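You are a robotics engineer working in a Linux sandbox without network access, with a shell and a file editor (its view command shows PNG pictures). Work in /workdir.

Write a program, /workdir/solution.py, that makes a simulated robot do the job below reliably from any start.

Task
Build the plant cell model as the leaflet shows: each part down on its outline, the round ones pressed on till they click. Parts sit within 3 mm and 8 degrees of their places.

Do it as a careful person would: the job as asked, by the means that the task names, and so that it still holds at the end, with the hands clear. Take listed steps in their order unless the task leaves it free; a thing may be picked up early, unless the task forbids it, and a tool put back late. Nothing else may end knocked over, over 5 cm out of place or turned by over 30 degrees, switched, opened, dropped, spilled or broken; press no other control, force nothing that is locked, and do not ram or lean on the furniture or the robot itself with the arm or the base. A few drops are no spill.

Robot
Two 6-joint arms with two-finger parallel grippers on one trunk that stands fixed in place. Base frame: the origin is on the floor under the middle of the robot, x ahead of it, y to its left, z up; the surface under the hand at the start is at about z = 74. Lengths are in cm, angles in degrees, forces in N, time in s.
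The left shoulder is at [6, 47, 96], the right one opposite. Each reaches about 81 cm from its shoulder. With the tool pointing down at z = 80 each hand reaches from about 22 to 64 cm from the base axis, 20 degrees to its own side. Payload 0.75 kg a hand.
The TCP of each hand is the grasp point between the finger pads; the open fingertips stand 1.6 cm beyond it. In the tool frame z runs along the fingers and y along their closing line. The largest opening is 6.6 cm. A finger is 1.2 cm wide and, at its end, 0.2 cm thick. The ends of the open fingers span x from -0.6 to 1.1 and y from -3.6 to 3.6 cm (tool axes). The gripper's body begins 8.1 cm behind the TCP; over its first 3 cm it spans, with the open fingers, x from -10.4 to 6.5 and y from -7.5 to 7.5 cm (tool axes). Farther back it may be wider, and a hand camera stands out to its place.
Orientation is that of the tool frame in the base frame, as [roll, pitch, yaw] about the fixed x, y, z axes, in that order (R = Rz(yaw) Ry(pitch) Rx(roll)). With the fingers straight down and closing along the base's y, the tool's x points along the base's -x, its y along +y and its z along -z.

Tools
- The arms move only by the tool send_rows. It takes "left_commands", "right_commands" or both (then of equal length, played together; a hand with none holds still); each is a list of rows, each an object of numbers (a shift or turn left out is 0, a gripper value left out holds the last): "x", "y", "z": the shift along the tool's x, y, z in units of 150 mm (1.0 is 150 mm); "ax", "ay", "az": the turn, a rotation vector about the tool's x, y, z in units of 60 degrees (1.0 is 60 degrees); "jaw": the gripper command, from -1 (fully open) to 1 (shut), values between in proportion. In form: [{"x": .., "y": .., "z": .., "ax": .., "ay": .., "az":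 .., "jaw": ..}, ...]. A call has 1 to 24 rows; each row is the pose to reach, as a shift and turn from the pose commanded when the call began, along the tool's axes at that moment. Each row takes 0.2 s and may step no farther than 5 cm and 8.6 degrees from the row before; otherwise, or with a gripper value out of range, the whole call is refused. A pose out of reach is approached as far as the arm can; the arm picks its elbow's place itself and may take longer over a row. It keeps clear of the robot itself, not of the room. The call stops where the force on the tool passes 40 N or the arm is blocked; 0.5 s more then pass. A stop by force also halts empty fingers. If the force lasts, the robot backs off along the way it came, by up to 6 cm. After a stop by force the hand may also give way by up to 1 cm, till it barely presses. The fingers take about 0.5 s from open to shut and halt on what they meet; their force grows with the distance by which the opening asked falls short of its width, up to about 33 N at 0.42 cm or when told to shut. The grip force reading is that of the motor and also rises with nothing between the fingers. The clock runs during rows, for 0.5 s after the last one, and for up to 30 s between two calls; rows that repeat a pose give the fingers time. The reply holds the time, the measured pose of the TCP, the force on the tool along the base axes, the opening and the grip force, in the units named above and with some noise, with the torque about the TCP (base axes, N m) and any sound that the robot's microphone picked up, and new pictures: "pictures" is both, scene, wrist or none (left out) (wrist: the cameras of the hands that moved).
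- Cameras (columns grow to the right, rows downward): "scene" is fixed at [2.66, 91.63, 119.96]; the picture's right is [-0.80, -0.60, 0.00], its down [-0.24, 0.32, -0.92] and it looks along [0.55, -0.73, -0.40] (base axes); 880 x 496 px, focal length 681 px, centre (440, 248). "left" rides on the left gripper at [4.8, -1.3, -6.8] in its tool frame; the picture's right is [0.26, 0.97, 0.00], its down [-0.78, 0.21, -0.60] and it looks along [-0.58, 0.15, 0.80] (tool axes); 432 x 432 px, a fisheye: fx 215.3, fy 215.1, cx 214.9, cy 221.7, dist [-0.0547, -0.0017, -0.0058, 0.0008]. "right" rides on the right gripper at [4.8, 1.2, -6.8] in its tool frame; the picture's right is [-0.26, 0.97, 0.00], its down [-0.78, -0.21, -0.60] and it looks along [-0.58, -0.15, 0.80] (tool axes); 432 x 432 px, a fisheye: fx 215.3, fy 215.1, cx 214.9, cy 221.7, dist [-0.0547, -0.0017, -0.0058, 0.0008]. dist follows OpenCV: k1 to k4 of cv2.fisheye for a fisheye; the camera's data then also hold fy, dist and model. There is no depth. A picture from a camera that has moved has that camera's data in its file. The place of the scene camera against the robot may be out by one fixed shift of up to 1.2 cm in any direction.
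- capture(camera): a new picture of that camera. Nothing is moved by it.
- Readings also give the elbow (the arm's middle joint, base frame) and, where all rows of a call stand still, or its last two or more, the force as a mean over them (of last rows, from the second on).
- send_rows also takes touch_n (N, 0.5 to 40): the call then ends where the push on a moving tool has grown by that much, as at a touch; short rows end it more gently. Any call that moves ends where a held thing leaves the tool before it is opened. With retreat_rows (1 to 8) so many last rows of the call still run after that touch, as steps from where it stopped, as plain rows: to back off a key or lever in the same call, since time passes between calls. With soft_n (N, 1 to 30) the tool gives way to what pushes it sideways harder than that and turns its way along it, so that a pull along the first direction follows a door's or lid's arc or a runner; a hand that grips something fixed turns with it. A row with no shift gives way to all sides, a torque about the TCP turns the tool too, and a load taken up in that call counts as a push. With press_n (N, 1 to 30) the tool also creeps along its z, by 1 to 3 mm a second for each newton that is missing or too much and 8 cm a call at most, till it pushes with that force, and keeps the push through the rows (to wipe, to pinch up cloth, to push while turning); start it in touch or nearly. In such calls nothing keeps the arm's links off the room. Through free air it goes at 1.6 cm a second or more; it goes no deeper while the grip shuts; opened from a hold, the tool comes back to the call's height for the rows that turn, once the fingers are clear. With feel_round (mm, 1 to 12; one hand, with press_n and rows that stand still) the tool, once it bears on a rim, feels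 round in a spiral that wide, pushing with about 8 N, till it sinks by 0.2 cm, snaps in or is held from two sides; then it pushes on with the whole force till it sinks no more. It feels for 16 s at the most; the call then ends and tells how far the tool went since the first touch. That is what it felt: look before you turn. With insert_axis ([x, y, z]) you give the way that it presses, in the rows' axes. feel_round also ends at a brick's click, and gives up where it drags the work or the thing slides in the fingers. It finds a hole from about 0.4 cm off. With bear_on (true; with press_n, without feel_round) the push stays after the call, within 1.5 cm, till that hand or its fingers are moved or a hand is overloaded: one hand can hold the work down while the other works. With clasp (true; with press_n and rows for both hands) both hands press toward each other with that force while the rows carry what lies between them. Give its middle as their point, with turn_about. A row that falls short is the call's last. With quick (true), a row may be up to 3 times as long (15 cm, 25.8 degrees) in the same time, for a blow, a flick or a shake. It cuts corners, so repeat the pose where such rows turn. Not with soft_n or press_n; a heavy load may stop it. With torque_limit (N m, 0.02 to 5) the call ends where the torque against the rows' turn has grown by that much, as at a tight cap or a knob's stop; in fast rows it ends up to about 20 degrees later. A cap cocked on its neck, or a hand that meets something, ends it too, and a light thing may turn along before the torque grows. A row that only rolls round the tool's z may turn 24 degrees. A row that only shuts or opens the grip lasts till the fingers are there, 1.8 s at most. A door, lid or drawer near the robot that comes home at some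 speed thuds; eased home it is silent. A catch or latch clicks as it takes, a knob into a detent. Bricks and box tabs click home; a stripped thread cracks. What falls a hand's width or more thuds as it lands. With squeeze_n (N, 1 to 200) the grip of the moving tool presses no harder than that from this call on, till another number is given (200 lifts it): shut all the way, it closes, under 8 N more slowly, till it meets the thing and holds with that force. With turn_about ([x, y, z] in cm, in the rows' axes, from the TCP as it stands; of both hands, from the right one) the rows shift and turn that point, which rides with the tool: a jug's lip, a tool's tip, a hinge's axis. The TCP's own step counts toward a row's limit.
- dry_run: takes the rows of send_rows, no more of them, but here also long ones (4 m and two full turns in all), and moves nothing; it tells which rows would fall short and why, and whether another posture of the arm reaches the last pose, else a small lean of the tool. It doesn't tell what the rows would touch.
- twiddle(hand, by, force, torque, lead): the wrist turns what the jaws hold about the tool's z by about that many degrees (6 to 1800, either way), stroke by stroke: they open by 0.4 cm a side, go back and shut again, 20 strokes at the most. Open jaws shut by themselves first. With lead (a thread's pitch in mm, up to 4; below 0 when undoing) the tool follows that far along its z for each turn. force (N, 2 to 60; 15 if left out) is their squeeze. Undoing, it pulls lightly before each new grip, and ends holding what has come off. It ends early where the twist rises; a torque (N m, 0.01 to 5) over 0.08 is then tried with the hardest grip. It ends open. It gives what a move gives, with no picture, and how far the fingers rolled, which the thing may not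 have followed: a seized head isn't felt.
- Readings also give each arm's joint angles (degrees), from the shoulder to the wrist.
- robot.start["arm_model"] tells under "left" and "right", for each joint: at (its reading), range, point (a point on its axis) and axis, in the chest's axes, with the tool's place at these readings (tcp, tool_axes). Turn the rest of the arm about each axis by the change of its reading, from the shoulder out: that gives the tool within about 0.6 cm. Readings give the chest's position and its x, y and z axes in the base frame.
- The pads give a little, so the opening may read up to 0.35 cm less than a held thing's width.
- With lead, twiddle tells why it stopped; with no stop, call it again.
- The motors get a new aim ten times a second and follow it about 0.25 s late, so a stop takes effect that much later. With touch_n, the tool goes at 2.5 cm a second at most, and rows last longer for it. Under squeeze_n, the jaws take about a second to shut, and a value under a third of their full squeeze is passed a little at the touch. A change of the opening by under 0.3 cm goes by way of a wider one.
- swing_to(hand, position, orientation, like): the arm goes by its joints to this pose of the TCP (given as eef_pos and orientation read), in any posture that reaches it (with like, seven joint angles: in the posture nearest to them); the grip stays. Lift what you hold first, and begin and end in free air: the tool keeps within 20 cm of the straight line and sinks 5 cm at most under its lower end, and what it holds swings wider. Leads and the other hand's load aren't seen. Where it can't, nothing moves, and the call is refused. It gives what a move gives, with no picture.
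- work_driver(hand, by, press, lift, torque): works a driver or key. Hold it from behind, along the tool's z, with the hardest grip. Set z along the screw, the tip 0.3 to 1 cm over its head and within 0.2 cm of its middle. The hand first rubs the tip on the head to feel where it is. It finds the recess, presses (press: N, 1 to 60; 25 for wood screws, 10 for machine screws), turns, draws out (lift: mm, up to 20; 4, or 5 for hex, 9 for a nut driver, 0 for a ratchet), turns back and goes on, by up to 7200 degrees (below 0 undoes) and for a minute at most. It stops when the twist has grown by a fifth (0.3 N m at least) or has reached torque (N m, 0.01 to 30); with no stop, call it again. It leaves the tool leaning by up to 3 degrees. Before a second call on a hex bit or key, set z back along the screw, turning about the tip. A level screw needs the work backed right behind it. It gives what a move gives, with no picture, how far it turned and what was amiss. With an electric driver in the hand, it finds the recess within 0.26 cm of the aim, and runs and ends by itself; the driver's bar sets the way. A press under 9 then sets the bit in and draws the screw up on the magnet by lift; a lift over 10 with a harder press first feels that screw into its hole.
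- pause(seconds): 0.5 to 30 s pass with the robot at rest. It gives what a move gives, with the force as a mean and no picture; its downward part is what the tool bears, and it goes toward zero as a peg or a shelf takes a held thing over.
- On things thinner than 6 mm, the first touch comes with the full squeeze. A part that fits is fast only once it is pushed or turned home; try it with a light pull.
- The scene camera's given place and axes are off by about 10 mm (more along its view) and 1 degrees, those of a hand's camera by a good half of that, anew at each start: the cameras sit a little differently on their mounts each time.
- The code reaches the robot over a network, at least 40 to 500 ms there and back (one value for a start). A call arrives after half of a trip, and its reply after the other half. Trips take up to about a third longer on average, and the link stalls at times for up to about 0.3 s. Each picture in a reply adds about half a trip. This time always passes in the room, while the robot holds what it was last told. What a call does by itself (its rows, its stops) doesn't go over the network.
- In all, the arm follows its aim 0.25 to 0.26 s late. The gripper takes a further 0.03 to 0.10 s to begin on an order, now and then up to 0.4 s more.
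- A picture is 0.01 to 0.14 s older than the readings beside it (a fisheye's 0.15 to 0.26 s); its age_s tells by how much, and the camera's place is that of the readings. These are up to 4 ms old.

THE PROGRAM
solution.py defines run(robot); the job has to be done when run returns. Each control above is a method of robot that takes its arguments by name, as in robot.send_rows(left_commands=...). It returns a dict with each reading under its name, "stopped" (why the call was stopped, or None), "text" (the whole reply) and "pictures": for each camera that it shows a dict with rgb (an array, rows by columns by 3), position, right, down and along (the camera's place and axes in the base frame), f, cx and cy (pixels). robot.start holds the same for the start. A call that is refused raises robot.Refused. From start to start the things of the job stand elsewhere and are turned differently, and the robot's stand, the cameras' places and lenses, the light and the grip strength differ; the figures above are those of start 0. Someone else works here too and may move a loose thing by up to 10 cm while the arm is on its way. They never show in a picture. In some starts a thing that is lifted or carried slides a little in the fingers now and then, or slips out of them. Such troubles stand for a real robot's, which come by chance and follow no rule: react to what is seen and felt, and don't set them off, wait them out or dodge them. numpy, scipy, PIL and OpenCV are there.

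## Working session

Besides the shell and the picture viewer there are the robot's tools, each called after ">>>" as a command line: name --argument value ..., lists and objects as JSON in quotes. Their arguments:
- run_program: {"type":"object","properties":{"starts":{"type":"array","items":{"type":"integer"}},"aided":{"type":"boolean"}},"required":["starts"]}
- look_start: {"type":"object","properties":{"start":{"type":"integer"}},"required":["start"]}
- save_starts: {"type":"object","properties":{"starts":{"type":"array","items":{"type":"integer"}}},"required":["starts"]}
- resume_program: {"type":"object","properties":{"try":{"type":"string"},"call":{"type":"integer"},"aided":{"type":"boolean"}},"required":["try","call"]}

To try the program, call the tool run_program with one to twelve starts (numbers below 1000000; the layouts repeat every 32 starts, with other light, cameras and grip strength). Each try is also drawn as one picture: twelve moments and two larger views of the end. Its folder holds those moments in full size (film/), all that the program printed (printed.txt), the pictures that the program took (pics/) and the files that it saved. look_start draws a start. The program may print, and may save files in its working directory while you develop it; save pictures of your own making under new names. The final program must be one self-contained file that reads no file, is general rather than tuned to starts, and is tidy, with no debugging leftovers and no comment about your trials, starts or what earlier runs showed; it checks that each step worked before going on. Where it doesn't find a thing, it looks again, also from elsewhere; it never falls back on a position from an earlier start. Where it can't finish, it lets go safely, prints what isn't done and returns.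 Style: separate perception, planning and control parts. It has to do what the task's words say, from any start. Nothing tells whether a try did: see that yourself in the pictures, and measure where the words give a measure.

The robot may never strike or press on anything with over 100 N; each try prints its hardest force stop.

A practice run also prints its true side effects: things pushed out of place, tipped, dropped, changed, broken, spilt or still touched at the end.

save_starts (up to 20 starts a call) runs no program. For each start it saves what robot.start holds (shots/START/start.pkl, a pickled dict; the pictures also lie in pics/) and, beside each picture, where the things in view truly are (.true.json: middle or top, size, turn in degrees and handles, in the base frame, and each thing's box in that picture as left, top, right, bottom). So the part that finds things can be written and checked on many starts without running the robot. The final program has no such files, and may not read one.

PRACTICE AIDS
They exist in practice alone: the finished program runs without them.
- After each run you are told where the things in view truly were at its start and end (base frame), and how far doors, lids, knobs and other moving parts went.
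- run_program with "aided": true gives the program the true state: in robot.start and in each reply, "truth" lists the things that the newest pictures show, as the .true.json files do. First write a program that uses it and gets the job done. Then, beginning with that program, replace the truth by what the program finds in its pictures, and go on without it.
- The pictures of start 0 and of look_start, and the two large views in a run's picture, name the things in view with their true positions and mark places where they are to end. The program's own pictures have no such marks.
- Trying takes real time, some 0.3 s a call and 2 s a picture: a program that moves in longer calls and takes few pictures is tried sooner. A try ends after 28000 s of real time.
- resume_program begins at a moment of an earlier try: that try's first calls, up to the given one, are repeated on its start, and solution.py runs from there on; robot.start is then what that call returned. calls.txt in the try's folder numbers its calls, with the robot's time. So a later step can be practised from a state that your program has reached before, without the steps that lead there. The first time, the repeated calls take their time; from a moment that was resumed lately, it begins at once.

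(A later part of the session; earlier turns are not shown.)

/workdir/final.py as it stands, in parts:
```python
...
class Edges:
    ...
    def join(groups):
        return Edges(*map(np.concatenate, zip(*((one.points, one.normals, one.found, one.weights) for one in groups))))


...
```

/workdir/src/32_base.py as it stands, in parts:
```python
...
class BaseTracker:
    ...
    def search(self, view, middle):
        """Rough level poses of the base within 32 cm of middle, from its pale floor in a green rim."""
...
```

```bash
cd /workdir; cat runs/012_start2/log.txt | cut -c1-170
```

```text
  43  103 base (47.9,2.8,76.00 y-176 l0) sights 10 worst [0.36 0.36 0.43]
  43  103    starch (37.3,-34.2,74.19 y0 l0)0.98
  43  103    vesicl (34.1,-19.9,74.11 y-0 l0)1.00 (54.6,18.9,74.06 y2 l0)1.00
  43  103    yellow (37.2,40.2,73.79 y45 l0)0.96
  43  103    teal r (52.5,36.5,74.24 y57 l0)1.00
  43  103    golgi  (47.8,-13.2,74.45 y21 l0)1.00
  43  103    mitoch (56.2,44.0,74.30 y2 l0)1.00 (68.0,37.7,74.14 y75 l0)1.00 (48.0,-42.5,74.10 y115 l0)0.97
  43  103    chloro (35.3,-13.8,73.79 y154 l0)1.00 (39.1,-39.9,74.29 y42 l0)1.00 (35.1,22.1,73.88 y143 l0)1.00
  43  103    nucleu (55.5,26.8,74.66 y-0 l0)1.00
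  43  103    nucleo (43.8,35.7,74.00 y-0 l0)1.00
  43  103    vacuol (55.6,-31.3,74.80 y171 l0)1.00
  43  103 pull 9.4 right []
  54  155 pulled (39.8,2.2,76.00 y-178 l0)
  54  155 TAKE starch grain right (37.3,-34.2,74.19 y0 l0) h-45 t10 skew -0 gap 4.2 cost 0.4
  58  166     stand _surround [-0.02  0.04  0.12 -2.56] 0.94 (37.3,-34.2,74.22 y-3 l0) TRUE [37.0, -34.4] z74.0 y109 l0
  60  169     stand _close_on [0.02 0.03 0.02 0.83] 0.95 (37.2,-34.3,74.25 y1 l0) TRUE [37.0, -34.5] z74.0 y109 l0
  61  171   held [0.51 0.03 2.04] gap 2.07
  61  171 FIT 0 h46 t10
  63  176     inhand [ 0.   -0.01 -0.05 -0.02 -0.02  0.  ] 0.86
  63  176     sight [ 0.07  0.01  3.25 -0.03  0.07  0.12] 395 0.99
  66  182     settle [-0.    0.   -0.03]
  67  182     inhand [ 0.01 -0.03 -0.04 -0.06 -0.06  0.  ] 0.81
  67  182     sight [ 0.03 -0.03  1.12 -0.1  -0.25 -0.02] 345 0.97
  68  184     lower 0.1 [ 0.13 -0.13  0.75] [-7.4, -9.7, 1.3]
  69  192    ! send_rows it sank and bears again, or is held from two sides snap
  69  192     feel 10 [[-0.45, -0.53, -0.73]]
  71  195   OK 0 TRUE [43.4, -1.3] z77.0 y-160 l0 slot[-0.02 -0.11] 17
  71  195 TAKE vesicle left (54.6,18.9,74.06 y2 l0) h-148 t0 skew 0 gap 3.6 cost 0.1
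  78  211     stand _surround [ 0.17  0.08  0.5  -7.62] 1.00 (54.7,18.8,74.14 y-5 l0) TRUE [54.4, 18.5] z74.0 y18 l0
  80  215     settle [-0.02 -0.04 -0.02]
  81  215     stand _surround [-0.05 -0.01 -0.14 10.14] 1.00 (54.6,18.8,74.00 y12 l0) TRUE [54.4, 18.5] z74.0 y18 l0
  83  218     stand _close_on [-0.07 -0.09 -0.19 -0.37] 1.00 (54.6,18.6,73.81 y2 l0) TRUE [54.5, 18.4] z74.0 y19 l0
  84  220   held [0.16 0.04 2.41] gap 1.51
  84  220 FIT 1 h-162 t0
  86  223     inhand [-0.01  0.    0.    0.05  0.01 -0.  ] 0.88
  86  223     sight [ 0.02  0.1   2.84  0.14 -0.04  0.08] 425 0.93
  87  226     settle [0.01 0.04 0.11]
  88  226     inhand [ 0.02 -0.    0.03  0.06 -0.08  0.  ] 0.84
  88  226     sight [ 0.    0.09  1.36 -0.   -0.21  0.11] 368 0.89
  91  231     settle [-0.02  0.    0.11]
  92  231     inhand [ 0.01  0.01  0.02  0.06 -0.07  0.  ] 0.87
  92  231     sight [-0.01  0.01  1.32 -0.18 -0.09 -0.11] 366 0.89
  93  234     lower 0.1 [ 0.24 -0.08  0.72] [-11.5, 11.0, 1.1]
  94  240    ! send_rows it sank and bears again, or is held from two sides 
  94  240     feel 10 [[0.51, -0.1, -0.71]]
  97  243     inhand [ -0.51  -0.32  -0.01 -13.9   23.48  -0.09] 0.93
  97  243 SETBACK _sight the cell base or the held part has moved
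  97  243 FIT 1 h48 t27
 100  252     inhand [-0.    0.    0.04  0.01 -0.02 -0.  ] 0.88
 100  252     sight [-0.15 -0.07  3.24 -0.23 -0.08  0.14] 559 0.89
 102  256     settle [ 0.04  0.01 -0.06]
 103  256     inhand [ 0.02 -0.01  0.   -0.06  0.02  0.  ] 0.76
 103  256     sight [-0.01 -0.02  1.14  0.1   0.01 -0.23] 484 0.87
 104  259     lower 0.1 [-0.08  0.05  0.5 ] [-1.9, 4.4, 1.2]
 105  262    ! send_rows it sank and bears again, or is held from two sides 
 105  262     feel 10 [[0.07, -0.39, -0.53]]
 108  265     inhand [-0.02  0.01  0.03  0.04 -0.02 -0.  ] 0.87
 108  265     sight [-0.21  0.75  2.73  1.62  0.39  0.39] 559 0.89
 113  274     settle [ 0.01 -0.02  0.06]
 114  274     inhand [  0.34   0.21   0.08  10.41 -17.47   0.07] 0.89
 114  274 SETBACK _sight the cell base or the held part has moved
 114  274 FIT 1 h-162 t7
 117  282     inhand [-0.01  0.01  0.04  0.15 -0.17 -0.  ] 0.82
 117  282     sight [-0.07 -0.03  3.05  0.19 -0.18 -0.3 ] 433 0.91
 120  288     settle [ 0.02 -0.03  0.03]
 121  288     inhand [ 0.02  0.01  0.03  0.12 -0.15  0.  ] 0.82
 121  288     sight [ 0.07 -0.02  1.26 -0.13 -0.4   0.12] 406 0.92
 122  291     lower 0.1 [-0.03 -0.05  0.33] [-1.2, 1.3, 0.9]
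 123  293    ! send_rows  snap
 123  293     lower -0.4 [ 0.   -0.11 -0.15] [-1.4, 0.5, 3.0]
 125  296   OK 1 TRUE [42.9, 6.4] z77.4 y4 l2 slot[-0.13 -0.02] 1
 125  296 TAKE vesicle right (34.1,-19.9,74.11 y-0 l0) h75 t10 skew 0 gap 3.6 cost 0.3
 131  313     stand _surround [ 0.01 -0.04 -0.01 -0.55] 1.00 (34.3,-19.8,74.01 y-1 l0) TRUE [33.9, -20.0] z74.0 y-175 l0
 132  315     settle [-0.01 -0.02 -0.12]
 133  315     stand _surround [-0.03 -0.02  0.05  2.44] 0.98 (34.2,-19.8,74.06 y2 l0) TRUE [33.9, -20.0] z74.0 y-175 l0
 133  315     settle [ 0.03  0.   -0.17]
 134  315     stand _surround [ 0.01  0.04 -0.06 -0.33] 0.97 (34.2,-19.8,74.00 y-1 l0) TRUE [33.9, -20.0] z74.0 y-175 l0
 136  319     stand _close_on [-0.04 -0.07  0.1   0.21] 1.00 (34.2,-19.9,74.10 y0 l0) TRUE [33.9, -20.1] z74.0 y-175 l0
 137  320   held [0.53 0.02 1.93] gap 1.47
 137  320 FIT 2 h62 t9
 139  324     inhand [ 0.01  0.01 -0.01  0.11  0.02  0.  ] 0.97
 139  324     sight [ 0.21  0.05  3.31  0.15 -0.11 -0.34] 294 0.94
 141  328     settle [ 0.03 -0.03 -0.02]
 142  328     inhand [-0.01 -0.01  0.01  0.04  0.06  0.  ] 1.00
 142  328     sight [ 0.01 -0.02  1.18  0.16 -0.42 -0.09] 213 0.97
 143  331     lower 0.1 [0.05 0.24 0.74] [2.6, 7.7, 4.2]
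 144  334    ! send_rows it sank and bears again, or is held from two sides 
 144  334     feel 10 [[0.12, 0.2, -0.69]]
 147  337     inhand [-0.01 -0.03  0.01 -0.03  0.04  0.  ] 0.86
 147  337     sight [ 0.32  0.95  2.79  2.27 -0.79 -0.13] 276 0.97
 150  343     settle [ 0.01 -0.02 -0.  ]
 151  343     inhand [-0.01 -0.02  0.04 -0.12  0.05 -0.  ] 1.00
 151  343     sight [-0.01 -0.02  1.24  0.09 -0.14  0.02] 210 0.96
 152  346     lower 0.1 [0.02 0.27 0.73] [-2.1, -5.4, 1.7]
 153  353    ! send_rows it sank and bears again, or is held from two sides snap
 153  353     feel 13 [[-0.27, -0.65, -0.68]]
 155  356   OK 2 TRUE [28.3, 7.0] z77.1 y172 l4 slot[ 0.02 -0.08] -11
 155  356 TAKE yellow reticulum left (37.2,40.2,73.79 y45 l0) h45 t0 skew 0 gap 3.9 cost 0.0
 162  370     stand _surround [-0.02 -0.01 -0.04  0.14] 0.91 (37.2,40.1,73.94 y49 l0) TRUE [37.1, 40.0] z74.0 y-130 l0
 164  372     stand _close_on [-0.02  0.    0.01  0.06] 0.90 (37.2,40.2,73.96 y50 l0) TRUE [37.0, 40.0] z74.0 y-130 l0
 165  374   held [0.28 0.   2.22] gap 1.78
 165  374 FIT 3 h3 t0
 167  378     inhand [ 0.   -0.   -0.02 -0.01  0.08  0.04] 0.97
 167  378     sight [-0.07  0.17  2.99  0.01  0.3   0.22] 300 0.90
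 169  382     settle [-0.02 -0.   -0.04]
 170  382     inhand [-0.01 -0.   -0.   -0.    0.1  -0.02] 0.97
 170  382     sight [-0.03 -0.01  1.17  0.26  0.77 -0.18] 264 0.89
 171  385     lower 0.2 [ 0.06 -0.1   0.58] [-4.6, 3.0, 2.4]
 173  387     inhand [-0.   -0.   -0.   -0.01  0.12 -0.03] 0.94
 173  387     sight [ 0.15 -0.04  0.99  0.35  0.89  0.14] 259 0.90
 178  395     settle [ 0.   -0.06 -0.08]
 179  395     inhand [-0.   -0.    0.   -0.    0.08 -0.  ] 0.94
 179  395     sight [ 0.   -0.06  1.16 -0.11  0.03 -0.22] 266 0.90
 180  398     lower 0.2 [ 0.   -0.03  0.59] [-3.7, 3.3, 0.0]
 182  399     inhand [-0.   -0.    0.01 -0.    0.06 -0.02] 0.94
 182  399     sight [ 0.04 -0.11  1.17 -0.08  0.1   0.07] 264 0.89
 187  408     settle [-0.09  0.11  0.  ]
 188  408     inhand [-0.   -0.    0.   -0.    0.07 -0.02] 0.94
 188  408     sight [-0.09  0.1   1.2   0.57  0.52  0.34] 263 0.89
 189  410     settle [-0.03  0.02  0.05]
 190  410     inhand [-0.   -0.    0.   -0.01  0.12 -0.05] 0.94
 190  410     sight [-0.04  0.05  1.27  0.47  0.52 -0.05] 266 0.90
 191  412     lower 0.2 [-0.08 -0.01  0.15] [-0.5, 0.6, -2.0]
 192  414     lower -0.25 [-0.01 -0.05  0.02] [-5.3, 4.6, 2.3]
 193  414     inhand [-0.01  0.    0.01  0.01  0.1  -0.05] 0.97
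 193  414     sight [-0.03 -0.05  0.03  0.16  0.56 -0.03] 215 0.86
 196  418     seat 0.95
 196  418   OK 3 TRUE [45.8, 10.0] z76.0 y-177 l0 slot[-0.01  0.04] 0
 196  418 TAKE teal reticulum left (52.5,36.5,74.24 y57 l0) h-123 t10 skew 0 gap 4.2 cost 0.5
 201  429     stand _surround [-0.03 -0.05  0.02  0.43] 0.92 (52.6,36.6,74.53 y57 l0) TRUE [52.4, 36.4] z74.6 y57 l0
 203  432     stand _close_on [ 0.   -0.01  0.03 -0.25] 0.90 (52.6,36.6,74.56 y57 l0) TRUE [52.5, 36.4] z74.6 y57 l0
 204  434   held [0.05 0.01 2.23] gap 2.1
 204  434 FIT 4 h175 t10
 206  438     inhand [-0.01  0.   -0.03  0.02 -0.04 -0.08] 1.00
 206  438     sight [-0.09 -0.15  3.12 -0.05 -0.16 -0.2 ] 325 0.87
 207  440     settle [ 0.   -0.03 -0.09]
 208  440     inhand [-0.01 -0.01 -0.01  0.03  0.   -0.05] 1.00
 208  440     sight [-0.01 -0.03  1.11  0.05  0.05  0.03] 297 0.87
 209  443     lower 0.2 [ 0.12 -0.09  0.71] [-8.9, 9.2, 0.3]
 211  445     inhand [-0.01 -0.   -0.01  0.03  0.03 -0.06] 1.00
 211  445     sight [ 0.13 -0.11  1.26 -0.18 -0.21  0.08] 294 0.88
 212  447     settle [0.   0.06 0.05]
 213  447     inhand [-0.   -0.   -0.    0.03  0.1  -0.04] 0.97
 213  447     sight [-0.02  0.03  1.23  0.12  0.27  0.14] 297 0.86
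 214  450     lower 0.2 [ 0.01 -0.03  0.35] [5.4, -7.3, -0.2]
 215  452     lower -0.25 [-0.02 -0.03  0.01] [-8.3, 6.1, 0.0]
 216  452     inhand [ 0.    0.    0.01  0.02  0.07 -0.09] 0.97
 216  452     sight [0.   0.01 0.02 0.2  0.69 0.  ] 275 0.85
 219  455     seat 0.88
 219  455   OK 4 TRUE [48.2, 6.0] z76.0 y-5 l0 slot[0.   0.06] 0
 219  455 TAKE golgi body right (47.8,-13.2,74.45 y21 l0) h21 t30 skew 0 gap 3.8 cost 5.2
 225  474     stand _surround [ 0.02 -0.05 -0.03  0.29] 0.91 (47.8,-13.1,74.04 y17 l0) TRUE [47.6, -13.2] z74.0 y17 l0
 227  476     stand _close_on [ 0.11 -0.02 -0.01 -0.15] 0.91 (48.0,-13.2,74.03 y17 l0) TRUE [47.7, -13.3] z74.0 y17 l0
 228  478   held [ 0.92 -0.02  2.27] gap 2.58
 228  478 FIT 5 h12 t30
 230  482     inhand [-0.03  0.    0.   -0.1   0.22 -0.03] 0.94
 230  482     sight [ 0.17  0.08  3.43  0.08  0.18 -0.06] 292 0.96
 233  488     settle [-0.01 -0.04  0.08]
 234  488     inhand [ 0.01  0.02 -0.   -0.02 -0.1  -0.06] 0.84
 234  488     sight [-0.01 -0.04  1.27 -0.18 -0.14 -0.11] 242 0.91
 235  490     lower 0.2 [-0.01  0.   -0.03] [8.6, 24.0, -1.9]
 236  492     lower -0.25 [ 0.05  0.04 -0.06] [1.0, 7.4, 0.4]
 237  492     inhand [-0.04 -0.01  0.01 -0.06  0.8   0.  ] 0.90
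 237  492     sight [-0.01  0.05 -0.04 -0.33  0.34  0.41] 193 0.81
 240  496     seat 0.94
 240  496   OK 5 TRUE [38.4, 8.6] z76.0 y13 l0 slot[ 0.05 -0.05] 0
 240  496 TAKE mitochondrion left (68.0,37.7,74.14 y75 l0) h-15 t30 skew 90 gap 5.3 cost 9.6
 246  511     stand _surround [-0.01 -0.04  0.   -0.87] 0.79 (68.5,37.7,73.79 y76 l0) TRUE [68.4, 37.4] z74.0 y-102 l0
 248  514     stand _close_on [ 0.03 -0.1   0.01  1.05] 0.62 (68.6,37.8,73.80 y77 l0) TRUE [68.5, 37.4] z74.0 y-102 l0
 249  516   held [0.71 0.02 2.11] gap 3.22
 249  516 FIT 6 h-57 t30
 251  521     inhand [ 0.   -0.01  0.02  0.2   0.02  0.01] 0.59
 251  521     sight [-0.07 -0.09  3.1   0.4   0.24 -0.05] 207 0.95
 256  530     settle [ 0.07 -0.12  0.43]
 257  530     inhand [-0.    0.    0.    0.05  0.05  0.02] 0.61
 257  530     sight [ 0.02 -0.13  1.63  0.1   0.61  0.12] 196 0.95
 262  539     settle [ 0.15 -0.11  0.18]
 263  539     inhand [ 0.    0.01 -0.02  0.21  0.09  0.04] 0.66
 263  539     sight [ 0.06 -0.14  1.38  0.32  0.51  0.21] 189 0.95
 268  548     settle [-0.06  0.01 -0.02]
 269  548     inhand [ 0.    0.   -0.    0.25  0.1   0.04] 0.58
 269  548     sight [-0.04  0.03  1.18  0.84  0.68 -0.05] 192 0.96
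 270  550     lower 0.2 [-0.01 -0.02  0.26] [5.8, -7.1, -1.9]
 271  552     lower -0.25 [ 0.01 -0.08  0.16] [-12.9, 13.1, 0.5]
 272  552     inhand [-0.    0.   -0.01  0.1   0.07  0.03] 0.70
 272  552     sight [ 0.01 -0.08  0.14  1.18  0.61 -0.22] 158 0.90
 275  556     seat 0.91
 275  556   OK 6 TRUE [49.9, -4.7] z76.0 y-147 l0 slot[0.06 0.03] 0
 275  556 TAKE mitochondrion right (48.0,-42.5,74.10 y115 l0) h115 t0 skew 0 gap 3.7 cost 0.0
 280  571     stand _surround [-0.    0.01 -0.03  0.15] 0.96 (48.0,-42.5,74.16 y116 l0) TRUE [47.8, -42.7] z74.0 y-64 l0
 282  574     stand _close_on [ 0.01  0.01  0.   -0.42] 0.94 (48.1,-42.5,74.17 y116 l0) TRUE [47.8, -42.6] z74.0 y-64 l0
 283  575   held [0.27 0.01 2.37] gap 1.6
 283  575 FIT 7 h23 t0
 286  582     inhand [-0.02  0.01  0.01  0.   -0.15 -0.02] 0.97
 286  582     sight [-0.04  0.01  3.25 -0.19  0.01  0.03] 307 0.93
 291  591     settle [ 0.09  0.13 -0.07]
 292  591     inhand [-0.01 -0.    0.01 -0.01 -0.05 -0.01] 1.00
 292  591     sight [ 0.12  0.06  1.14  0.07 -0.46 -0.05] 271 0.92
 296  598     settle [-0.01  0.01  0.01]
 297  598     inhand [ 0.    0.    0.   -0.02 -0.01 -0.03] 0.97
 297  598     sight [-0.01  0.04  1.2   0.19 -0.03  0.17] 264 0.92
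 298  601     lower 0.2 [-0.05 -0.01  0.23] [-3.0, -3.0, -1.7]
 299  603     lower -0.25 [-0.    0.01  0.04] [-10.0, -12.6, 0.6]
 300  603     inhand [-0.01  0.    0.01 -0.02  0.01 -0.  ] 0.97
 300  603     sight [-0.01  0.02  0.08 -0.24  0.01  0.11] 242 0.92
 303  606     seat 0.91
 303  606   OK 7 TRUE [38.1, -4.5] z76.0 y-157 l0 slot[0.04 0.01] 0
 303  606 TAKE mitochondrion left (56.2,44.0,74.30 y2 l0) h2 t0 skew 0 gap 3.7 cost 4.7
 309  621     stand _surround [-0.01 -0.02  0.02 -0.18] 0.76 (56.6,44.2,73.92 y5 l0) TRUE [56.6, 43.9] z74.0 y6 l0
 311  627     stand _close_on [ 0.09  0.25  0.14 -2.78] 0.84 (56.7,44.5,74.06 y3 l0) TRUE [56.6, 44.2] z74.1 y2 l0
 313  631 SETBACK take the grip on the mitochondrion didn't hold
 313  631 TAKE mitochondrion left (56.7,44.5,74.06 y3 l0) h-87 t20 skew 90 gap 5.3 cost 6.1
 317  640     stand _surround [-0.09  0.08  0.51 -2.14] 0.89 (56.7,44.5,74.03 y1 l0) TRUE [56.7, 44.2] z74.0 y2 l0
 319  644     settle [-0.09 -0.02 -0.12]
 320  644     stand _surround [-0.01  0.01  0.01 -0.23] 0.94 (56.7,44.5,74.04 y1 l0) TRUE [56.7, 44.2] z74.0 y2 l0
 322  647     stand _close_on [ 0.03  0.03  0.02 -0.19] 0.89 (56.6,44.6,74.07 y1 l0) TRUE [56.5, 44.2] z74.0 y2 l0
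 323  650   held [-0.14  0.03  2.19] gap 3.17
 323  650 SET (56.0,40.0,74.60 y15 l0) h-75 t20
 325  653     inhand [-0.01  0.   -0.   -0.03  0.04  0.14] 1.00
 328  659 TAKE mitochondrion left (56.2,40.0,74.60 y15 l0) h15 t0 skew 0 gap 3.7 cost 0.0
 332  667     stand _surround [-0.01 -0.01 -0.02 -0.03] 0.96 (56.2,40.0,74.50 y15 l0) TRUE [56.1, 39.6] z74.6 y16 l0
 334  670     stand _close_on [0.04 0.01 0.03 0.34] 0.91 (56.2,40.1,74.54 y16 l0) TRUE [56.1, 39.8] z74.6 y16 l0
 335  671   held [0.13 0.01 2.19] gap 1.65
 335  671 FIT 8 h-10 t0
 337  676     inhand [-0.01 -0.01 -0.02 -0.02  0.07 -0.02] 0.81
 337  676     sight [0.23 0.13 3.08 0.26 0.28 0.19] 288 0.88
 338  679     settle [ 0.04 -0.01  0.01]
 339  679     inhand [-0.    0.   -0.   -0.03 -0.09 -0.  ] 0.79
 339  679     sight [ 0.03  0.    1.19 -0.01  0.05  0.09] 267 0.84
 340  682     lower 0.2 [ 0.02 -0.06  0.25] [2.7, -3.5, -1.6]
 341  683     lower -0.25 [ 0.   -0.06 -0.03] [-0.2, 1.7, 0.1]
 342  683     inhand [-0.01  0.01  0.    0.   -0.1   0.03] 0.85
 342  683     sight [ 0.01 -0.05  0.01 -0.08 -0.13  0.2 ] 241 0.82
 345  687     seat 0.91
 345  687   OK 8 TRUE [32.1, 8.4] z76.0 y-9 l0 slot[-0.05  0.02] 0
 345  687 TAKE chloroplast right (35.3,-13.8,73.79 y154 l0) h154 t10 skew 0 gap 4.1 cost 0.2
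 351  702     stand _surround [-0.01 -0.    0.01  0.13] 0.97 (35.4,-13.7,74.01 y156 l0) TRUE [35.1, -13.9] z74.0 y156 l0
 353  706     stand _close_on [ 0.05  0.01 -0.01  0.15] 0.91 (35.3,-13.7,74.00 y156 l0) TRUE [35.0, -13.9] z74.0 y156 l0
 354  707   held [0.53 0.01 2.46] gap 1.97
 354  707 FIT 9 h11 t10
 357  715     inhand [-0.08  0.02 -0.18  0.    0.41 -0.09] 0.97
 357  715     sight [-0.02 -0.28  3.3  -0.18  0.26 -0.27] 261 0.92
 359  719     settle [ 0.01  0.05 -0.04]
 360  719     inhand [-0.01 -0.01 -0.02 -0.03  0.11 -0.06] 0.97
 360  719     sight [-0.    0.06  1.13  0.28 -0.18  0.08] 258 0.89
 361  722     lower 0.2 [-0.04  0.03  0.59] [-1.1, -0.1, 0.4]
 363  724     inhand [ 0.   -0.   -0.   -0.03  0.09 -0.04] 0.97
 363  724     sight [ 0.06  0.03  1.18  0.27 -0.23  0.2 ] 261 0.90
 365  727     settle [ 0.04 -0.02 -0.02]
 366  727     inhand [-0.   -0.    0.   -0.02  0.02 -0.03] 0.97
 366  727     sight [ 0.04 -0.03  1.17  0.28 -0.13 -0.1 ] 265 0.91
 367  730     lower 0.2 [0.04 0.06 0.59] [-8.5, -9.0, 0.7]
 369  732     inhand [ 0.   -0.   -0.01 -0.02  0.18 -0.03] 0.97
 369  732     sight [ 0.08  0.12  1.32  0.44  0.   -0.02] 265 0.91
 370  734     settle [0.01 0.01 0.07]
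 371  734     inhand [-0.   -0.    0.   -0.02  0.06 -0.02] 0.97
 371  734     sight [-0.04 -0.03  1.25  0.05  0.23 -0.2 ] 261 0.89
 372  737     lower 0.2 [0.22 0.12 0.71] [-4.7, -5.5, 0.5]
 373  749    ! send_rows it sank and bears again, or is held from two sides 
 373  749     feel 5 [[-0.37, -0.37, -0.79]]
 374  749     inhand [ 0.01 -0.01  0.03 -0.04  0.51  0.04] 0.97
 374  749     sight [ 0.01  0.02 -0.05  1.13 -0.59 -1.17] 236 0.83
 377  753     seat 0.83
 377  753   OK 9 TRUE [44.1, -5.3] z76.0 y10 l0 slot[0.09 0.03] -1
 377  753 TAKE chloroplast right (39.1,-39.9,74.29 y42 l0) h42 t0 skew 0 gap 4.1 cost 0.0
 384  766     stand _surround [-0.49  0.15  0.54 -5.05] 0.96 (39.2,-39.9,74.10 y43 l0) TRUE [38.9, -40.1] z74.0 y-137 l0
 386  769     settle [ 0.01 -0.   -0.06]
 387  769     stand _surround [-0.01  0.    0.01  0.01] 0.96 (39.2,-39.9,74.11 y43 l0) TRUE [38.9, -40.1] z74.0 y-137 l0
 389  772     stand _close_on [-0.02  0.01  0.01 -0.08] 0.92 (39.2,-39.9,74.12 y42 l0) TRUE [38.9, -40.1] z74.0 y-137 l0
 390  774   held [0.33 0.01 2.19] gap 1.99
 390  774 FIT 10 h168 t0
 393  782     inhand [ 0.    0.   -0.   -0.    0.01 -0.01] 0.97
 393  782     sight [ 0.15 -0.02  3.2   0.22  0.12  0.3 ] 224 0.91
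 395  786     settle [-0.02 -0.02 -0.05]
 396  786     inhand [ 0.    0.    0.    0.01 -0.08 -0.  ] 0.88
 396  786     sight [ 0.03  0.02  1.14 -0.05 -0.21  0.01] 214 0.90
 397  789     lower 0.2 [-0.13 -0.13  0.67] [-1.1, -3.2, 1.9]
 399  791     inhand [-0.    0.    0.    0.   -0.01  0.02] 0.94
 399  791     sight [-0.3  -0.32  1.29 -0.68  0.11 -0.29] 206 0.88
 402  796     settle [-0.02 -0.02  0.04]
 403  796     inhand [ 0.    0.    0.    0.01 -0.04  0.  ] 0.91
 403  796     sight [ 0.03  0.02  1.25  0.34 -0.74  0.17] 213 0.89
 404  799     lower 0.2 [-0.12 -0.11  0.58] [0.7, 1.7, 2.2]
 406  801     inhand [-0.    0.   -0.    0.01  0.    0.02] 0.91
 406  801     sight [-0.19 -0.19  1.24 -0.24 -0.49 -0.64] 203 0.88
 408  805     settle [-0.    0.04  0.1 ]
 409  805     inhand [-0.    0.    0.    0.01  0.    0.02] 0.91
 409  805     sight [ 0.04 -0.04  1.29  0.18 -1.04 -0.11] 217 0.91
 410  808     lower 0.2 [-0.09 -0.05  0.58] [-5.6, -8.2, 3.8]
 411  814    ! send_rows it sank and bears again, or is held from two sides 
 411  814     feel 5 [[-0.08, -0.03, -0.59]]
 412  814     inhand [ 0.01 -0.   -0.01  0.01  0.17  0.06] 0.97
 412  814     sight [-0.04 -0.05 -0.03 -0.13 -0.31  0.07] 187 0.89
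 415  818     seat 0.89
 415  818   OK 10 TRUE [32.1, -5.0] z76.0 y-12 l0 slot[ 0.06 -0.  ] 0
 415  818 TAKE chloroplast left (35.1,22.1,73.88 y143 l0) h-37 t0 skew 0 gap 4.1 cost 0.0
 423  838     stand _surround [-0.04  0.01 -0.01  0.19] 0.92 (35.4,21.7,73.92 y142 l0) TRUE [35.2, 21.7] z74.0 y142 l0
 425  841     stand _close_on [-0.   -0.02 -0.    0.47] 0.96 (35.4,21.7,73.92 y142 l0) TRUE [35.2, 21.7] z74.0 y143 l0
 426  843   held [0.34 0.02 2.33] gap 2.04
 426  843 FIT 11 h-88 t0
 428  846     inhand [ 0.01 -0.   -0.01  0.01 -0.01 -0.01] 0.91
 428  846     sight [ 0.04 -0.07  3.14  0.18 -0.23  0.03] 301 0.87
 430  851     settle [-0.02  0.02  0.07]
 431  851     inhand [ 0.   -0.    0.01  0.01  0.07 -0.01] 0.91
 431  851     sight [0.04 0.01 1.28 0.2  0.23 0.04] 248 0.85
 432  854     lower 0.2 [-0.06 -0.02  0.17] [3.4, -7.2, -0.8]
 433  855     lower -0.25 [-0.03 -0.02 -0.07] [4.5, -8.5, 2.9]
 434  855     inhand [-0.   -0.    0.    0.01 -0.1  -0.06] 0.97
 434  855     sight [-0.03 -0.03 -0.05  0.19  0.15 -0.06] 235 0.89
 437  859     seat 0.89
 437  859   OK 11 TRUE [28.3, 1.4] z76.0 y93 l0 slot[0.02 0.01] 0
 437  859 TAKE nucleus left (55.5,26.8,74.66 y-0 l0) h-15 t20 skew -0 gap 6.6 cost 1.0
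 441  867     stand _surround [ 0.01 -0.03  0.03 -1.31] 0.72 (55.6,26.9,74.48 y-1 l0) TRUE [55.4, 26.7] z74.6 y-104 l0
 442  869     settle [-0.05  0.06  0.  ]
 443  869     stand _surround [-0.1   0.02  0.13  0.75] 0.71 (55.5,26.9,74.61 y1 l0) TRUE [55.4, 26.7] z74.6 y-104 l0
 445  872     stand _close_on [ 0.04 -0.02  0.   -2.44] 0.82 (55.6,27.0,74.61 y-3 l0) TRUE [55.4, 26.8] z74.6 y-104 l0
 446  874   held [ 0.83 -0.    2.35] gap 4.86
 446  874 FIT 12 h-40 t19
 448  877     inhand [ 0.03  0.   -0.01 -0.09 -0.21 -0.  ] 0.78
 448  877     sight [ 0.2  -0.15  3.22 -0.36 -0.05 -0.04] 199 0.88
 453  886     settle [-0.05  0.02  0.04]
 454  886     inhand [ 0.05 -0.01 -0.09 -0.14  0.31 -0.01] 0.82
 454  886     sight [-0.   -0.02  1.13 -0.83  0.88 -0.02] 206 0.76
 455  889     lower 0.1 [ 0.22 -0.07  0.69] [-7.9, 7.7, 1.6]
 456  898    ! send_rows it sank and bears again, or is held from two sides snap
 456  898     feel 10 [[-0.41, 0.37, -0.73]]
 458  901   OK 12 TRUE [48.3, 0.6] z77.1 y-129 l1 slot[-0.01  0.05] 48
 458  901 TAKE nucleolus left (43.8,35.7,74.00 y-0 l0) h-105 t20 skew 0 gap 3.8 cost 3.3
 466  915     stand _surround [ 0.02  0.03  0.07 -1.03] 1.00 (43.9,35.3,74.47 y-1 l0) TRUE [43.8, 35.1] z74.6 y-87 l0
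 468  918     stand _close_on [-0.01  0.    0.04  0.5 ] 0.93 (44.0,35.3,74.51 y0 l0) TRUE [43.9, 35.1] z74.6 y-88 l0
 469  920   held [ 0.78 -0.01  1.97] gap 1.67
 469  920 FIT 13 h-43 t20
 472  926     inhand [ 0.01 -0.06 -0.07 -0.14  0.03 -0.01] 0.93
 472  926     sight [-0.13 -0.18  3.49 -0.3   0.35  0.  ] 226 0.84
 473  929     settle [-0.01  0.03  0.  ]
 474  929     inhand [-0.01 -0.02 -0.05 -0.1   0.05 -0.  ] 0.95
 474  929     sight [ 0.05  0.    1.15  0.16 -0.04 -0.05] 210 0.84
 475  932    ! send_rows  snap
 475  932     lower 0.1 [-0.03 -0.02 -0.01] [11.4, -13.3, -0.8]
 477  935   OK 13 TRUE [48.2, 0.8] z79.5 y-26 l0 slot[ 0.07 -0.15] -29
 477  935 TAKE vacuole right (55.6,-31.3,74.80 y171 l0) h-9 t10 skew 0 gap 6.6 cost 0.4
 482  947     stand _surround [-0.03  0.01 -0.01 -0.07] 1.00 (55.6,-31.3,74.76 y171 l0) TRUE [55.4, -31.5] z74.6 y-9 l0
 484  950     stand _close_on [ 0.01 -0.01  0.04  0.18] 1.00 (55.6,-31.4,74.80 y171 l0) TRUE [55.4, -31.6] z74.6 y-9 l0
 485  951   held [0.   0.01 2.17] gap 5.1
 485  951 FIT 14 h-177 t10
 489  964     inhand [-0.    0.   -0.   -0.06  0.01  0.  ] 0.99
 489  964     sight [ 0.07 -0.11  3.1  -0.02 -0.06  0.23] 258 0.91
 494  973     settle [ 0.01 -0.11 -0.36]
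 495  973     inhand [-0.   -0.    0.   -0.06  0.14  0.02] 1.00
 495  973     sight [ 0.02 -0.12  0.84 -0.81  0.43 -0.05] 226 0.85
 497  977     settle [-0.03 -0.01  0.05]
 498  977     inhand [ 0.   -0.    0.   -0.03 -0.02 -0.02] 1.00
 498  977     sight [-0.03 -0.02  1.26 -0.69  0.48 -0.11] 232 0.87
 499  980     lower 0.2 [0.06 0.14 0.55] [1.0, -0.3, -1.2]
 501  981     inhand [-0.   -0.    0.   -0.05 -0.01  0.01] 0.99
 501  981     sight [-0.    0.18  1.25 -0.18  0.21 -0.22] 235 0.88
 506  990     settle [ 0.02  0.08 -0.01]
 507  990     inhand [ 0.   -0.   -0.   -0.05  0.02 -0.01] 1.00
 507  990     sight [ 0.02  0.09  1.19 -0.54  0.23 -0.11] 228 0.85
 509  993     settle [0.02 0.04 0.03]
 510  993     inhand [ 0.   -0.    0.   -0.03 -0.01 -0.01] 1.00
 510  993     sight [ 0.01  0.04  1.21 -0.73  0.27  0.16] 227 0.85
 511  996     lower 0.2 [0.01 0.01 0.47] [-3.0, -5.4, -1.0]
 512  998     lower -0.25 [ 0.03  0.16 -0.02] [2.6, 4.5, -0.7]
 513  998     inhand [-0.01  0.   -0.01 -0.07  0.19  0.09] 0.99
 513  998     sight [ 0.04  0.13 -0.01 -0.61 -0.01  0.16] 236 0.81
 516 1002     seat 0.93
 516 1002   OK 14 TRUE [36.4, 2.0] z76.0 y-177 l0 slot[-0.   -0.17] 0
 518 1013 END placed 15 real 1521 cpu 125 pics 160
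```

View /workdir/runs/012_start2/film.png

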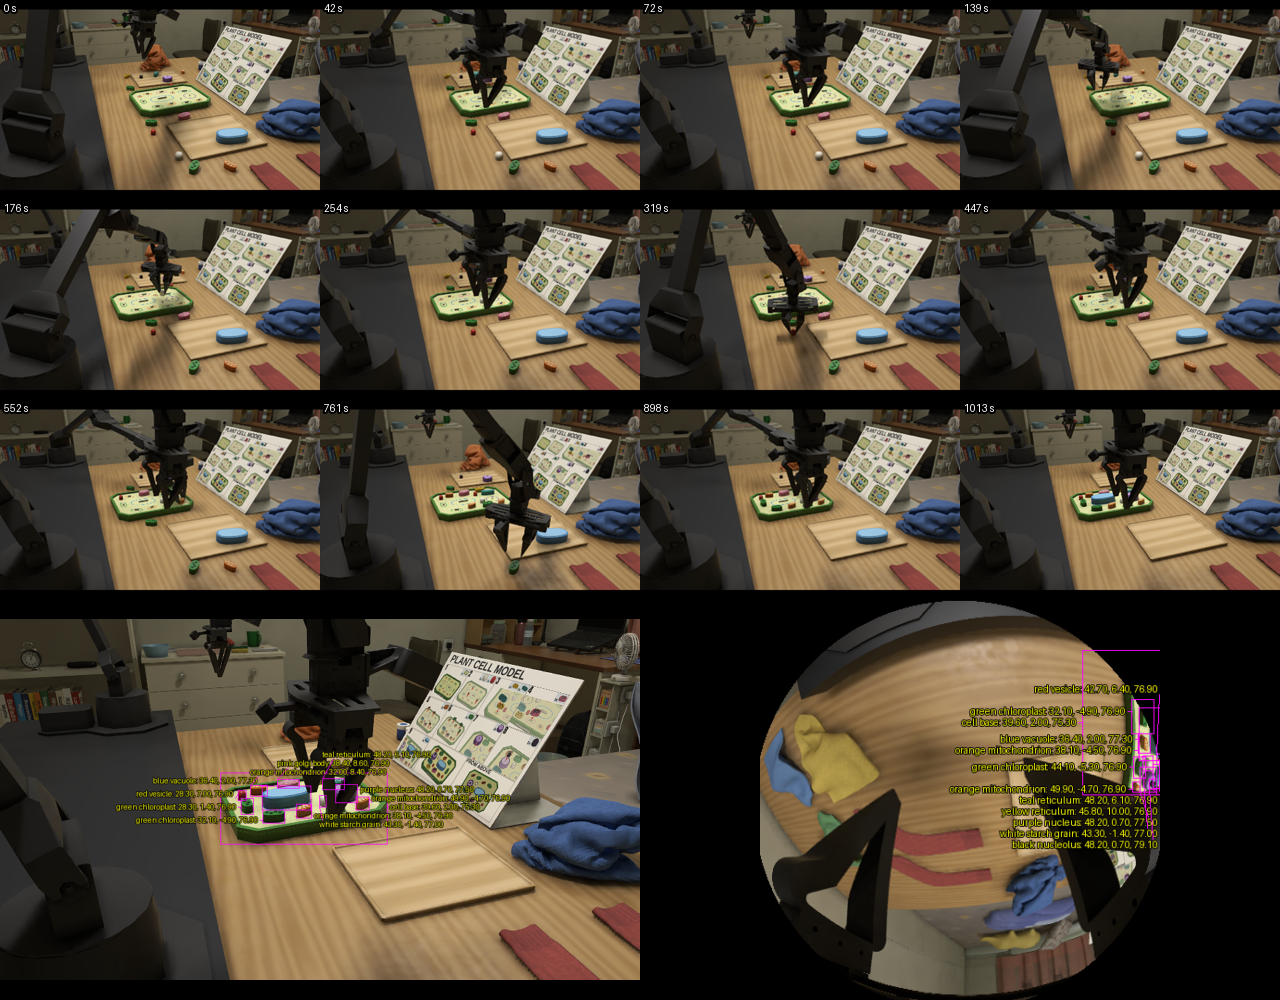

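```bash
cd /workdir; ls runs/012_start6 runs/012_start6/film | head -50; head -c 600 runs/012_start6/calls.txt; cat runs/012_start6/printed.txt | head; ls runs/012_start6/pics | wc -l; du -sh runs
```

```text
runs/012_start6:
calls.txt
film
film.png
log.txt
pics
printed.txt
rec.pkl
solution.py

runs/012_start6/film:
00_0s.png
01_23s.png
02_74s.png
03_104s.png
04_179s.png
05_251s.png
06_314s.png
07_444s.png
08_549s.png
09_682s.png
10_935s.png
11_1020s.png
1 1.1 s swing_to
2 1.9 s swing_to
3 5.2 s send_rows
4 7.9 s send_rows
5 7.9 s capture
6 10.8 s send_rows
7 10.9 s capture
8 14.0 s send_rows
9 14.1 s capture
10 17.1 s send_rows
11 17.2 s capture
12 19.6 s send_rows
13 23.3 s send_rows
14 23.3 s capture
15 26.2 s send_rows
16 26.2 s capture
17 29.3 s send_rows
18 29.4 s capture
19 32.6 s send_rows
20 32.7 s capture
21 38.7 s send_rows
22 41.5 s send_rows
23 41.6 s capture
24 45.9 s send_rows
25 46.0 s capture
26 49.4 s send_rows
27 49.4 s capture
28 55.2 s send_rows
29 55.2 s capture
30 58.7 s send_rows
31 58.8 s capture
32 65.1 s send_rows
33366
1.8G	runs
```

```bash
cd /workdir; cat > dev/l1.py <<'E'
import sys,re
for run in sys.argv[1:]:
    L=open(f'/workdir/runs/{run}/log.txt').read().split('\n'); print('\n==',run,end=' ')
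    def num(l,k=3): return ','.join(f'{float(x):.2f}'.replace('0.','.') for x in re.search(r'\[(.*?)\]',l).group(1).split()[:k])
    out=[]
    for i,l in enumerate(L):
        w=l[10:].split()
        if not w: continue
        if w[0]=='TAKE': out.append(f'\n{l[:4]} {w[1][:6]} {[x for x in w if x in("left","right")][0][0].upper()} {w[-7]}'); st=0
        elif w[0]=='FIT': out.append(f'FIT{w[1]} {w[3]}')
        elif w[0]=='SET': out.append('SET')
        elif w[0]=='inhand':
            v=[float(x) for x in re.search(r'\[(.*?)\]',l).group(1).split()]
            if max(map(abs,v[:3]))>.2 or max(map(abs,v[3:]))>3: out.append(f'[inhand {l[:4].strip()} '+num(l,6)+']')
        elif w[0]=='lower': out.append('v'+num(l).split(',')[2])
        elif w[0]=='feel': out.append('F')
        elif w[0]=='seat': out.append('s'+w[1])
        elif w[0]=='OK': out.append('OK')
        elif w[0]=='NOT': out.append('NOTOK')
        elif w[0]=='NO': out.append('NOBASE')
        elif w[0]=='LOOK': out.append(f'\n{l[:4]} LOOK')
        elif w[0] in('pull','pulled'): out.append(' '.join(w[:3]) if w[0]=='pull' else 'pulled')
        elif w[0]=='SETBACK': out.append(f'SB({l[:4].strip()}):'+' '.join(w[2:]))
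        elif w[0]=='!': out.append(w[-1] if w[-1] in('snap','pop') else '' if 'sank and' in l else '!'+l[:4].strip()+' '+' '.join(w[2:9]))
        elif w[0]=='END': out.append('\n'+l)
        elif w[0].isupper() and len(w[0])>3 and w[0].isalpha(): out.append(' '.join(w[:8]))
        elif 'Traceback' in l or not l[:4].strip().isdigit(): out.append('\n'+l)
    print(*[o for o in out if o])
E
python3 dev/l1.py 012_start6
```

```text
== 012_start6 pull 15.6 right 
  49 mitoch R t0 SET 
  63 mitoch R t0 SET 
  76 chloro R t0 SET pulled 
  98 starch R t0 FIT0 t0 snap v.11 pop NOTOK 
 118 starch R t0 FIT0 t0 v.23 snap v.01 OK 
 135 vesicl R t0 FIT1 t1 v.74 F [inhand 154 -.14,-.24,.17,-15.95,9.37,-.05] SB(154):the cell base or the held part has moved FIT1 t19 v.66 F v.17 v.06 snap F OK 
 171 vesicl L t20 SET 
 191 vesicl R t20 FIT2 t20 v.85 snap F OK 
 210 yellow R t10 FIT3 t10 v.64 v.27 v-.04 s0.93 OK 
 239 teal L t25 SET 
 256 teal R t10 FIT4 t10 v.19 v.02 s0.93 OK 
 278 golgi R t20 FIT5 t20 v.25 v.02 s0.82 OK 
 298 mitoch R t0 FIT6 t0 v.19 v-.04 s0.98 OK 
 319 mitoch L t30 FIT7 t31 v.50 v.01 s0.91 OK 
 346 mitoch R t0 FIT8 t0 v.15 v.05 s0.93 OK 
 366 chloro R t10 FIT9 t10 v.53 v.24 v-.01 s0.93 OK 
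 395 chloro L t20 FIT10 t20 v.32 v.11 s0.78 OK 
 420 chloro R t0 FIT11 t0 v.68 v.61 v.32 v.02 s0.91 OK 
 454 nucleu L t50 SET 
 472 nucleu R t0 FIT12 t0 v.16 snap v-.03 OK 
 493 nucleo L t20 SET 
 509 nucleo R t0 FIT13 t0 v.14 snap v.04 OK 
 529 vacuol R t0 FIT14 t0 v.68 v.27 v-.06 s0.88 OK 
 558 1020 END placed 15 real 1415 cpu 138 pics 180
```

```bash
cd /workdir; awk '$1>=98 && $1<=170' runs/012_start6/log.txt | cut -c1-150; cat dev/c2.py
```

```text
  98  238 pulled (37.4,-18.4,76.00 y87 l0)
  98  238 TAKE starch grain right (44.6,-48.0,74.18 y-0 l0) h-0 t0 skew 0 gap 4.2 cost 1.4
 102  244     stand _surround [-0.01  0.01  0.2   0.29] 0.84 (44.6,-47.9,74.63 y-0 l0) TRUE [44.3, -47.8] z74.6 y106 l0
 104  248     settle [-0.04  0.06 -0.1 ]
 105  248     stand _surround [-0.06  0.02  0.01  0.11] 0.80 (44.5,-47.9,74.64 y-0 l0) TRUE [44.3, -47.8] z74.6 y106 l0
 107  250     stand _close_on [-0.02  0.03  0.03  0.11] 0.80 (44.5,-47.8,74.67 y-0 l0) TRUE [44.3, -47.8] z74.6 y106 l0
 108  252   held [0.36 0.03 1.93] gap 2.07
 108  252 FIT 0 h147 t0
 111  261     inhand [-0.01 -0.03 -0.01 -0.   -0.01  0.  ] 0.76
 111  261     sight [-0.02  0.1   3.11  0.27  0.15 -0.13] 468 0.95
 113  265     settle [-0.02 -0.05 -0.02]
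 114  265     inhand [ 0.01 -0.   -0.01  0.01  0.01 -0.  ] 0.85
 114  265     sight [-0.05  0.04  1.22  0.38  0.12  0.05] 383 0.94
 115  267    ! send_rows  snap
 115  267     lower 0.1 [-0.04 -0.04  0.11] [-6.1, -4.8, -4.7]
 116  268    ! send_rows  pop
 118  270   NOT OK 0 TRUE [33.2, -21.7] z76.0 y-107 l0 slot[ 0.04 -0.04] -13
 118  270 TAKE starch grain right (33.4,-21.8,76.03 y147 l0) h42 t0 skew 0 gap 4.2 cost 0.0
 122  277     stand _surround [-0.04 -0.02  0.03 -0.09] 0.84 (33.6,-21.8,75.95 y147 l0) TRUE [33.2, -21.7] z76.0 y-107 l0 slot[ 0.04 -0.04] -13
 124  280     stand _close_on [-0.02  0.02  0.05  0.16] 0.93 (33.6,-21.8,76.00 y147 l0) TRUE [33.2, -21.8] z76.0 y-107 l0 slot[-0.06 -0.05] -13
 125  281   held [ 0.23 -0.02  2.01] gap 2.09
 125  281 FIT 0 h41 t0
 127  283     inhand [ 0.    0.01  0.05  0.01 -0.05  0.  ] 0.93
 127  283     sight [ 0.2   0.1   3.1   0.43 -0.09 -0.11] 443 0.95
 130  288     settle [ 0.02  0.01 -0.01]
 131  288     inhand [ 0.02  0.02  0.04  0.04 -0.06  0.  ] 1.00
 131  288     sight [-0.02 -0.02  1.22 -0.09 -0.21  0.06] 403 0.91
 132  290     lower 0.1 [ 0.02 -0.1   0.23] [0.0, 0.0, -0.2]
 133  292    ! send_rows  snap
 133  292     lower -0.4 [-0.03 -0.05  0.01] [-4.7, -4.8, 7.0]
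 135  295   OK 0 TRUE [33.2, -21.8] z77.2 y-107 l0 slot[-0.06 -0.05] -13
 135  295 TAKE vesicle right (51.7,-61.7,74.22 y-0 l0) h60 t0 skew 0 gap 3.6 cost 0.0
 139  302     stand _surround [ 0.04  0.05 -0.02 -1.  ] 0.89 (51.8,-61.8,73.94 y-1 l0) TRUE [51.5, -61.7] z74.0 y-4 l0
 140  304     settle [ 0.01 -0.04 -0.06]
 141  304     stand _surround [-0.01 -0.01 -0.02 -0.63] 0.91 (51.8,-61.8,73.92 y-1 l0) TRUE [51.5, -61.7] z74.0 y-4 l0
 143  307     stand _close_on [-0.07 -0.07  0.17  0.59] 0.88 (51.8,-61.9,74.09 y1 l0) TRUE [51.6, -61.7] z74.0 y-4 l0
 144  308   held [0.39 0.03 1.87] gap 1.47
 144  308 FIT 1 h-4 t1
 146  314     inhand [ 0.02  0.03 -0.03  0.28 -0.1   0.  ] 0.97
 146  314     sight [ 0.03 -0.01  3.07  0.28 -0.16  0.1 ] 390 0.95
 148  317     settle [ 0.01  0.02 -0.05]
 149  317     inhand [ 0.02  0.01 -0.03  0.17 -0.08  0.  ] 0.97
 149  317     sight [-0.   -0.02  1.1   0.23  0.09  0.09] 352 0.94
 150  319     lower 0.1 [-0.05  0.26  0.74] [-3.6, -2.8, 5.6]
 151  331    ! send_rows it sank and bears again, or is held from two sides 
 151  331     feel 10 [[0.44, -0.03, -0.49]]
 154  334     inhand [ -0.14  -0.24   0.17 -15.95   9.37  -0.05] 0.90
 154  334 SETBACK _sight the cell base or the held part has moved
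 154  334 FIT 1 h-64 t19
 156  338     inhand [-0.    0.    0.   -0.04  0.01 -0.  ] 0.93
 156  338     sight [ 0.03 -0.01  3.16  0.28 -0.31 -0.11] 341 0.96
 157  340     settle [ 0.03 -0.02 -0.06]
 158  340     inhand [-0.   -0.01  0.01 -0.05  0.01  0.  ] 0.86
 158  340     sight [-0.    0.02  1.11 -0.09 -0.03  0.03] 262 0.92
 159  343     lower 0.1 [-0.12  0.14  0.66] [-0.6, -1.0, 2.6]
 160  346    ! send_rows it sank and bears again, or is held from two sides 
 160  346     feel 10 [[-0.1, 0.0, -0.56]]
 163  348     inhand [ 0.01 -0.    0.01 -0.05  0.    0.  ] 1.00
 163  348     sight [-0.1   0.05  2.87 -0.08  0.2   0.15] 331 0.95
 165  352     settle [ 0.    0.02 -0.01]
 166  352     inhand [-0.   -0.   -0.   -0.05 -0.    0.  ] 0.93
 166  352     sight [-0.02 -0.    1.18 -0.05  0.36 -0.19] 260 0.92
 167  354     lower 0.1 [0.05 0.02 0.17] [-0.2, -1.9, 0.5]
 168  356     lower -0.4 [-0.05  0.08  0.06] [-6.4, -5.1, 5.0]
 169  360    ! send_rows it sank and bears again, or is held from two sides snap
 169  360     feel 13 [[-0.07, 0.07, -0.1]]
from rec import *
D=getrec(sys.argv[1]); a,b=int(sys.argv[2]),int(sys.argv[3])
e=[e for e in D['views'] if e['n']>=a][0]; m=rmodel(D,e); h=e['h']
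for i in range(a,b+1):
    n,k,r=D['calls'][i-1]
    if n=='capture': continue
    print(i,n,len(k.get(h+'_commands',[])),r[h+'_eef_pos'],r[h+'_joint angles'],r[h+'_wrist_force'],r.get('stopped'),{x:y for x,y in r.items() if not x.startswith(('left','right','chest','clock','stopped'))})
```

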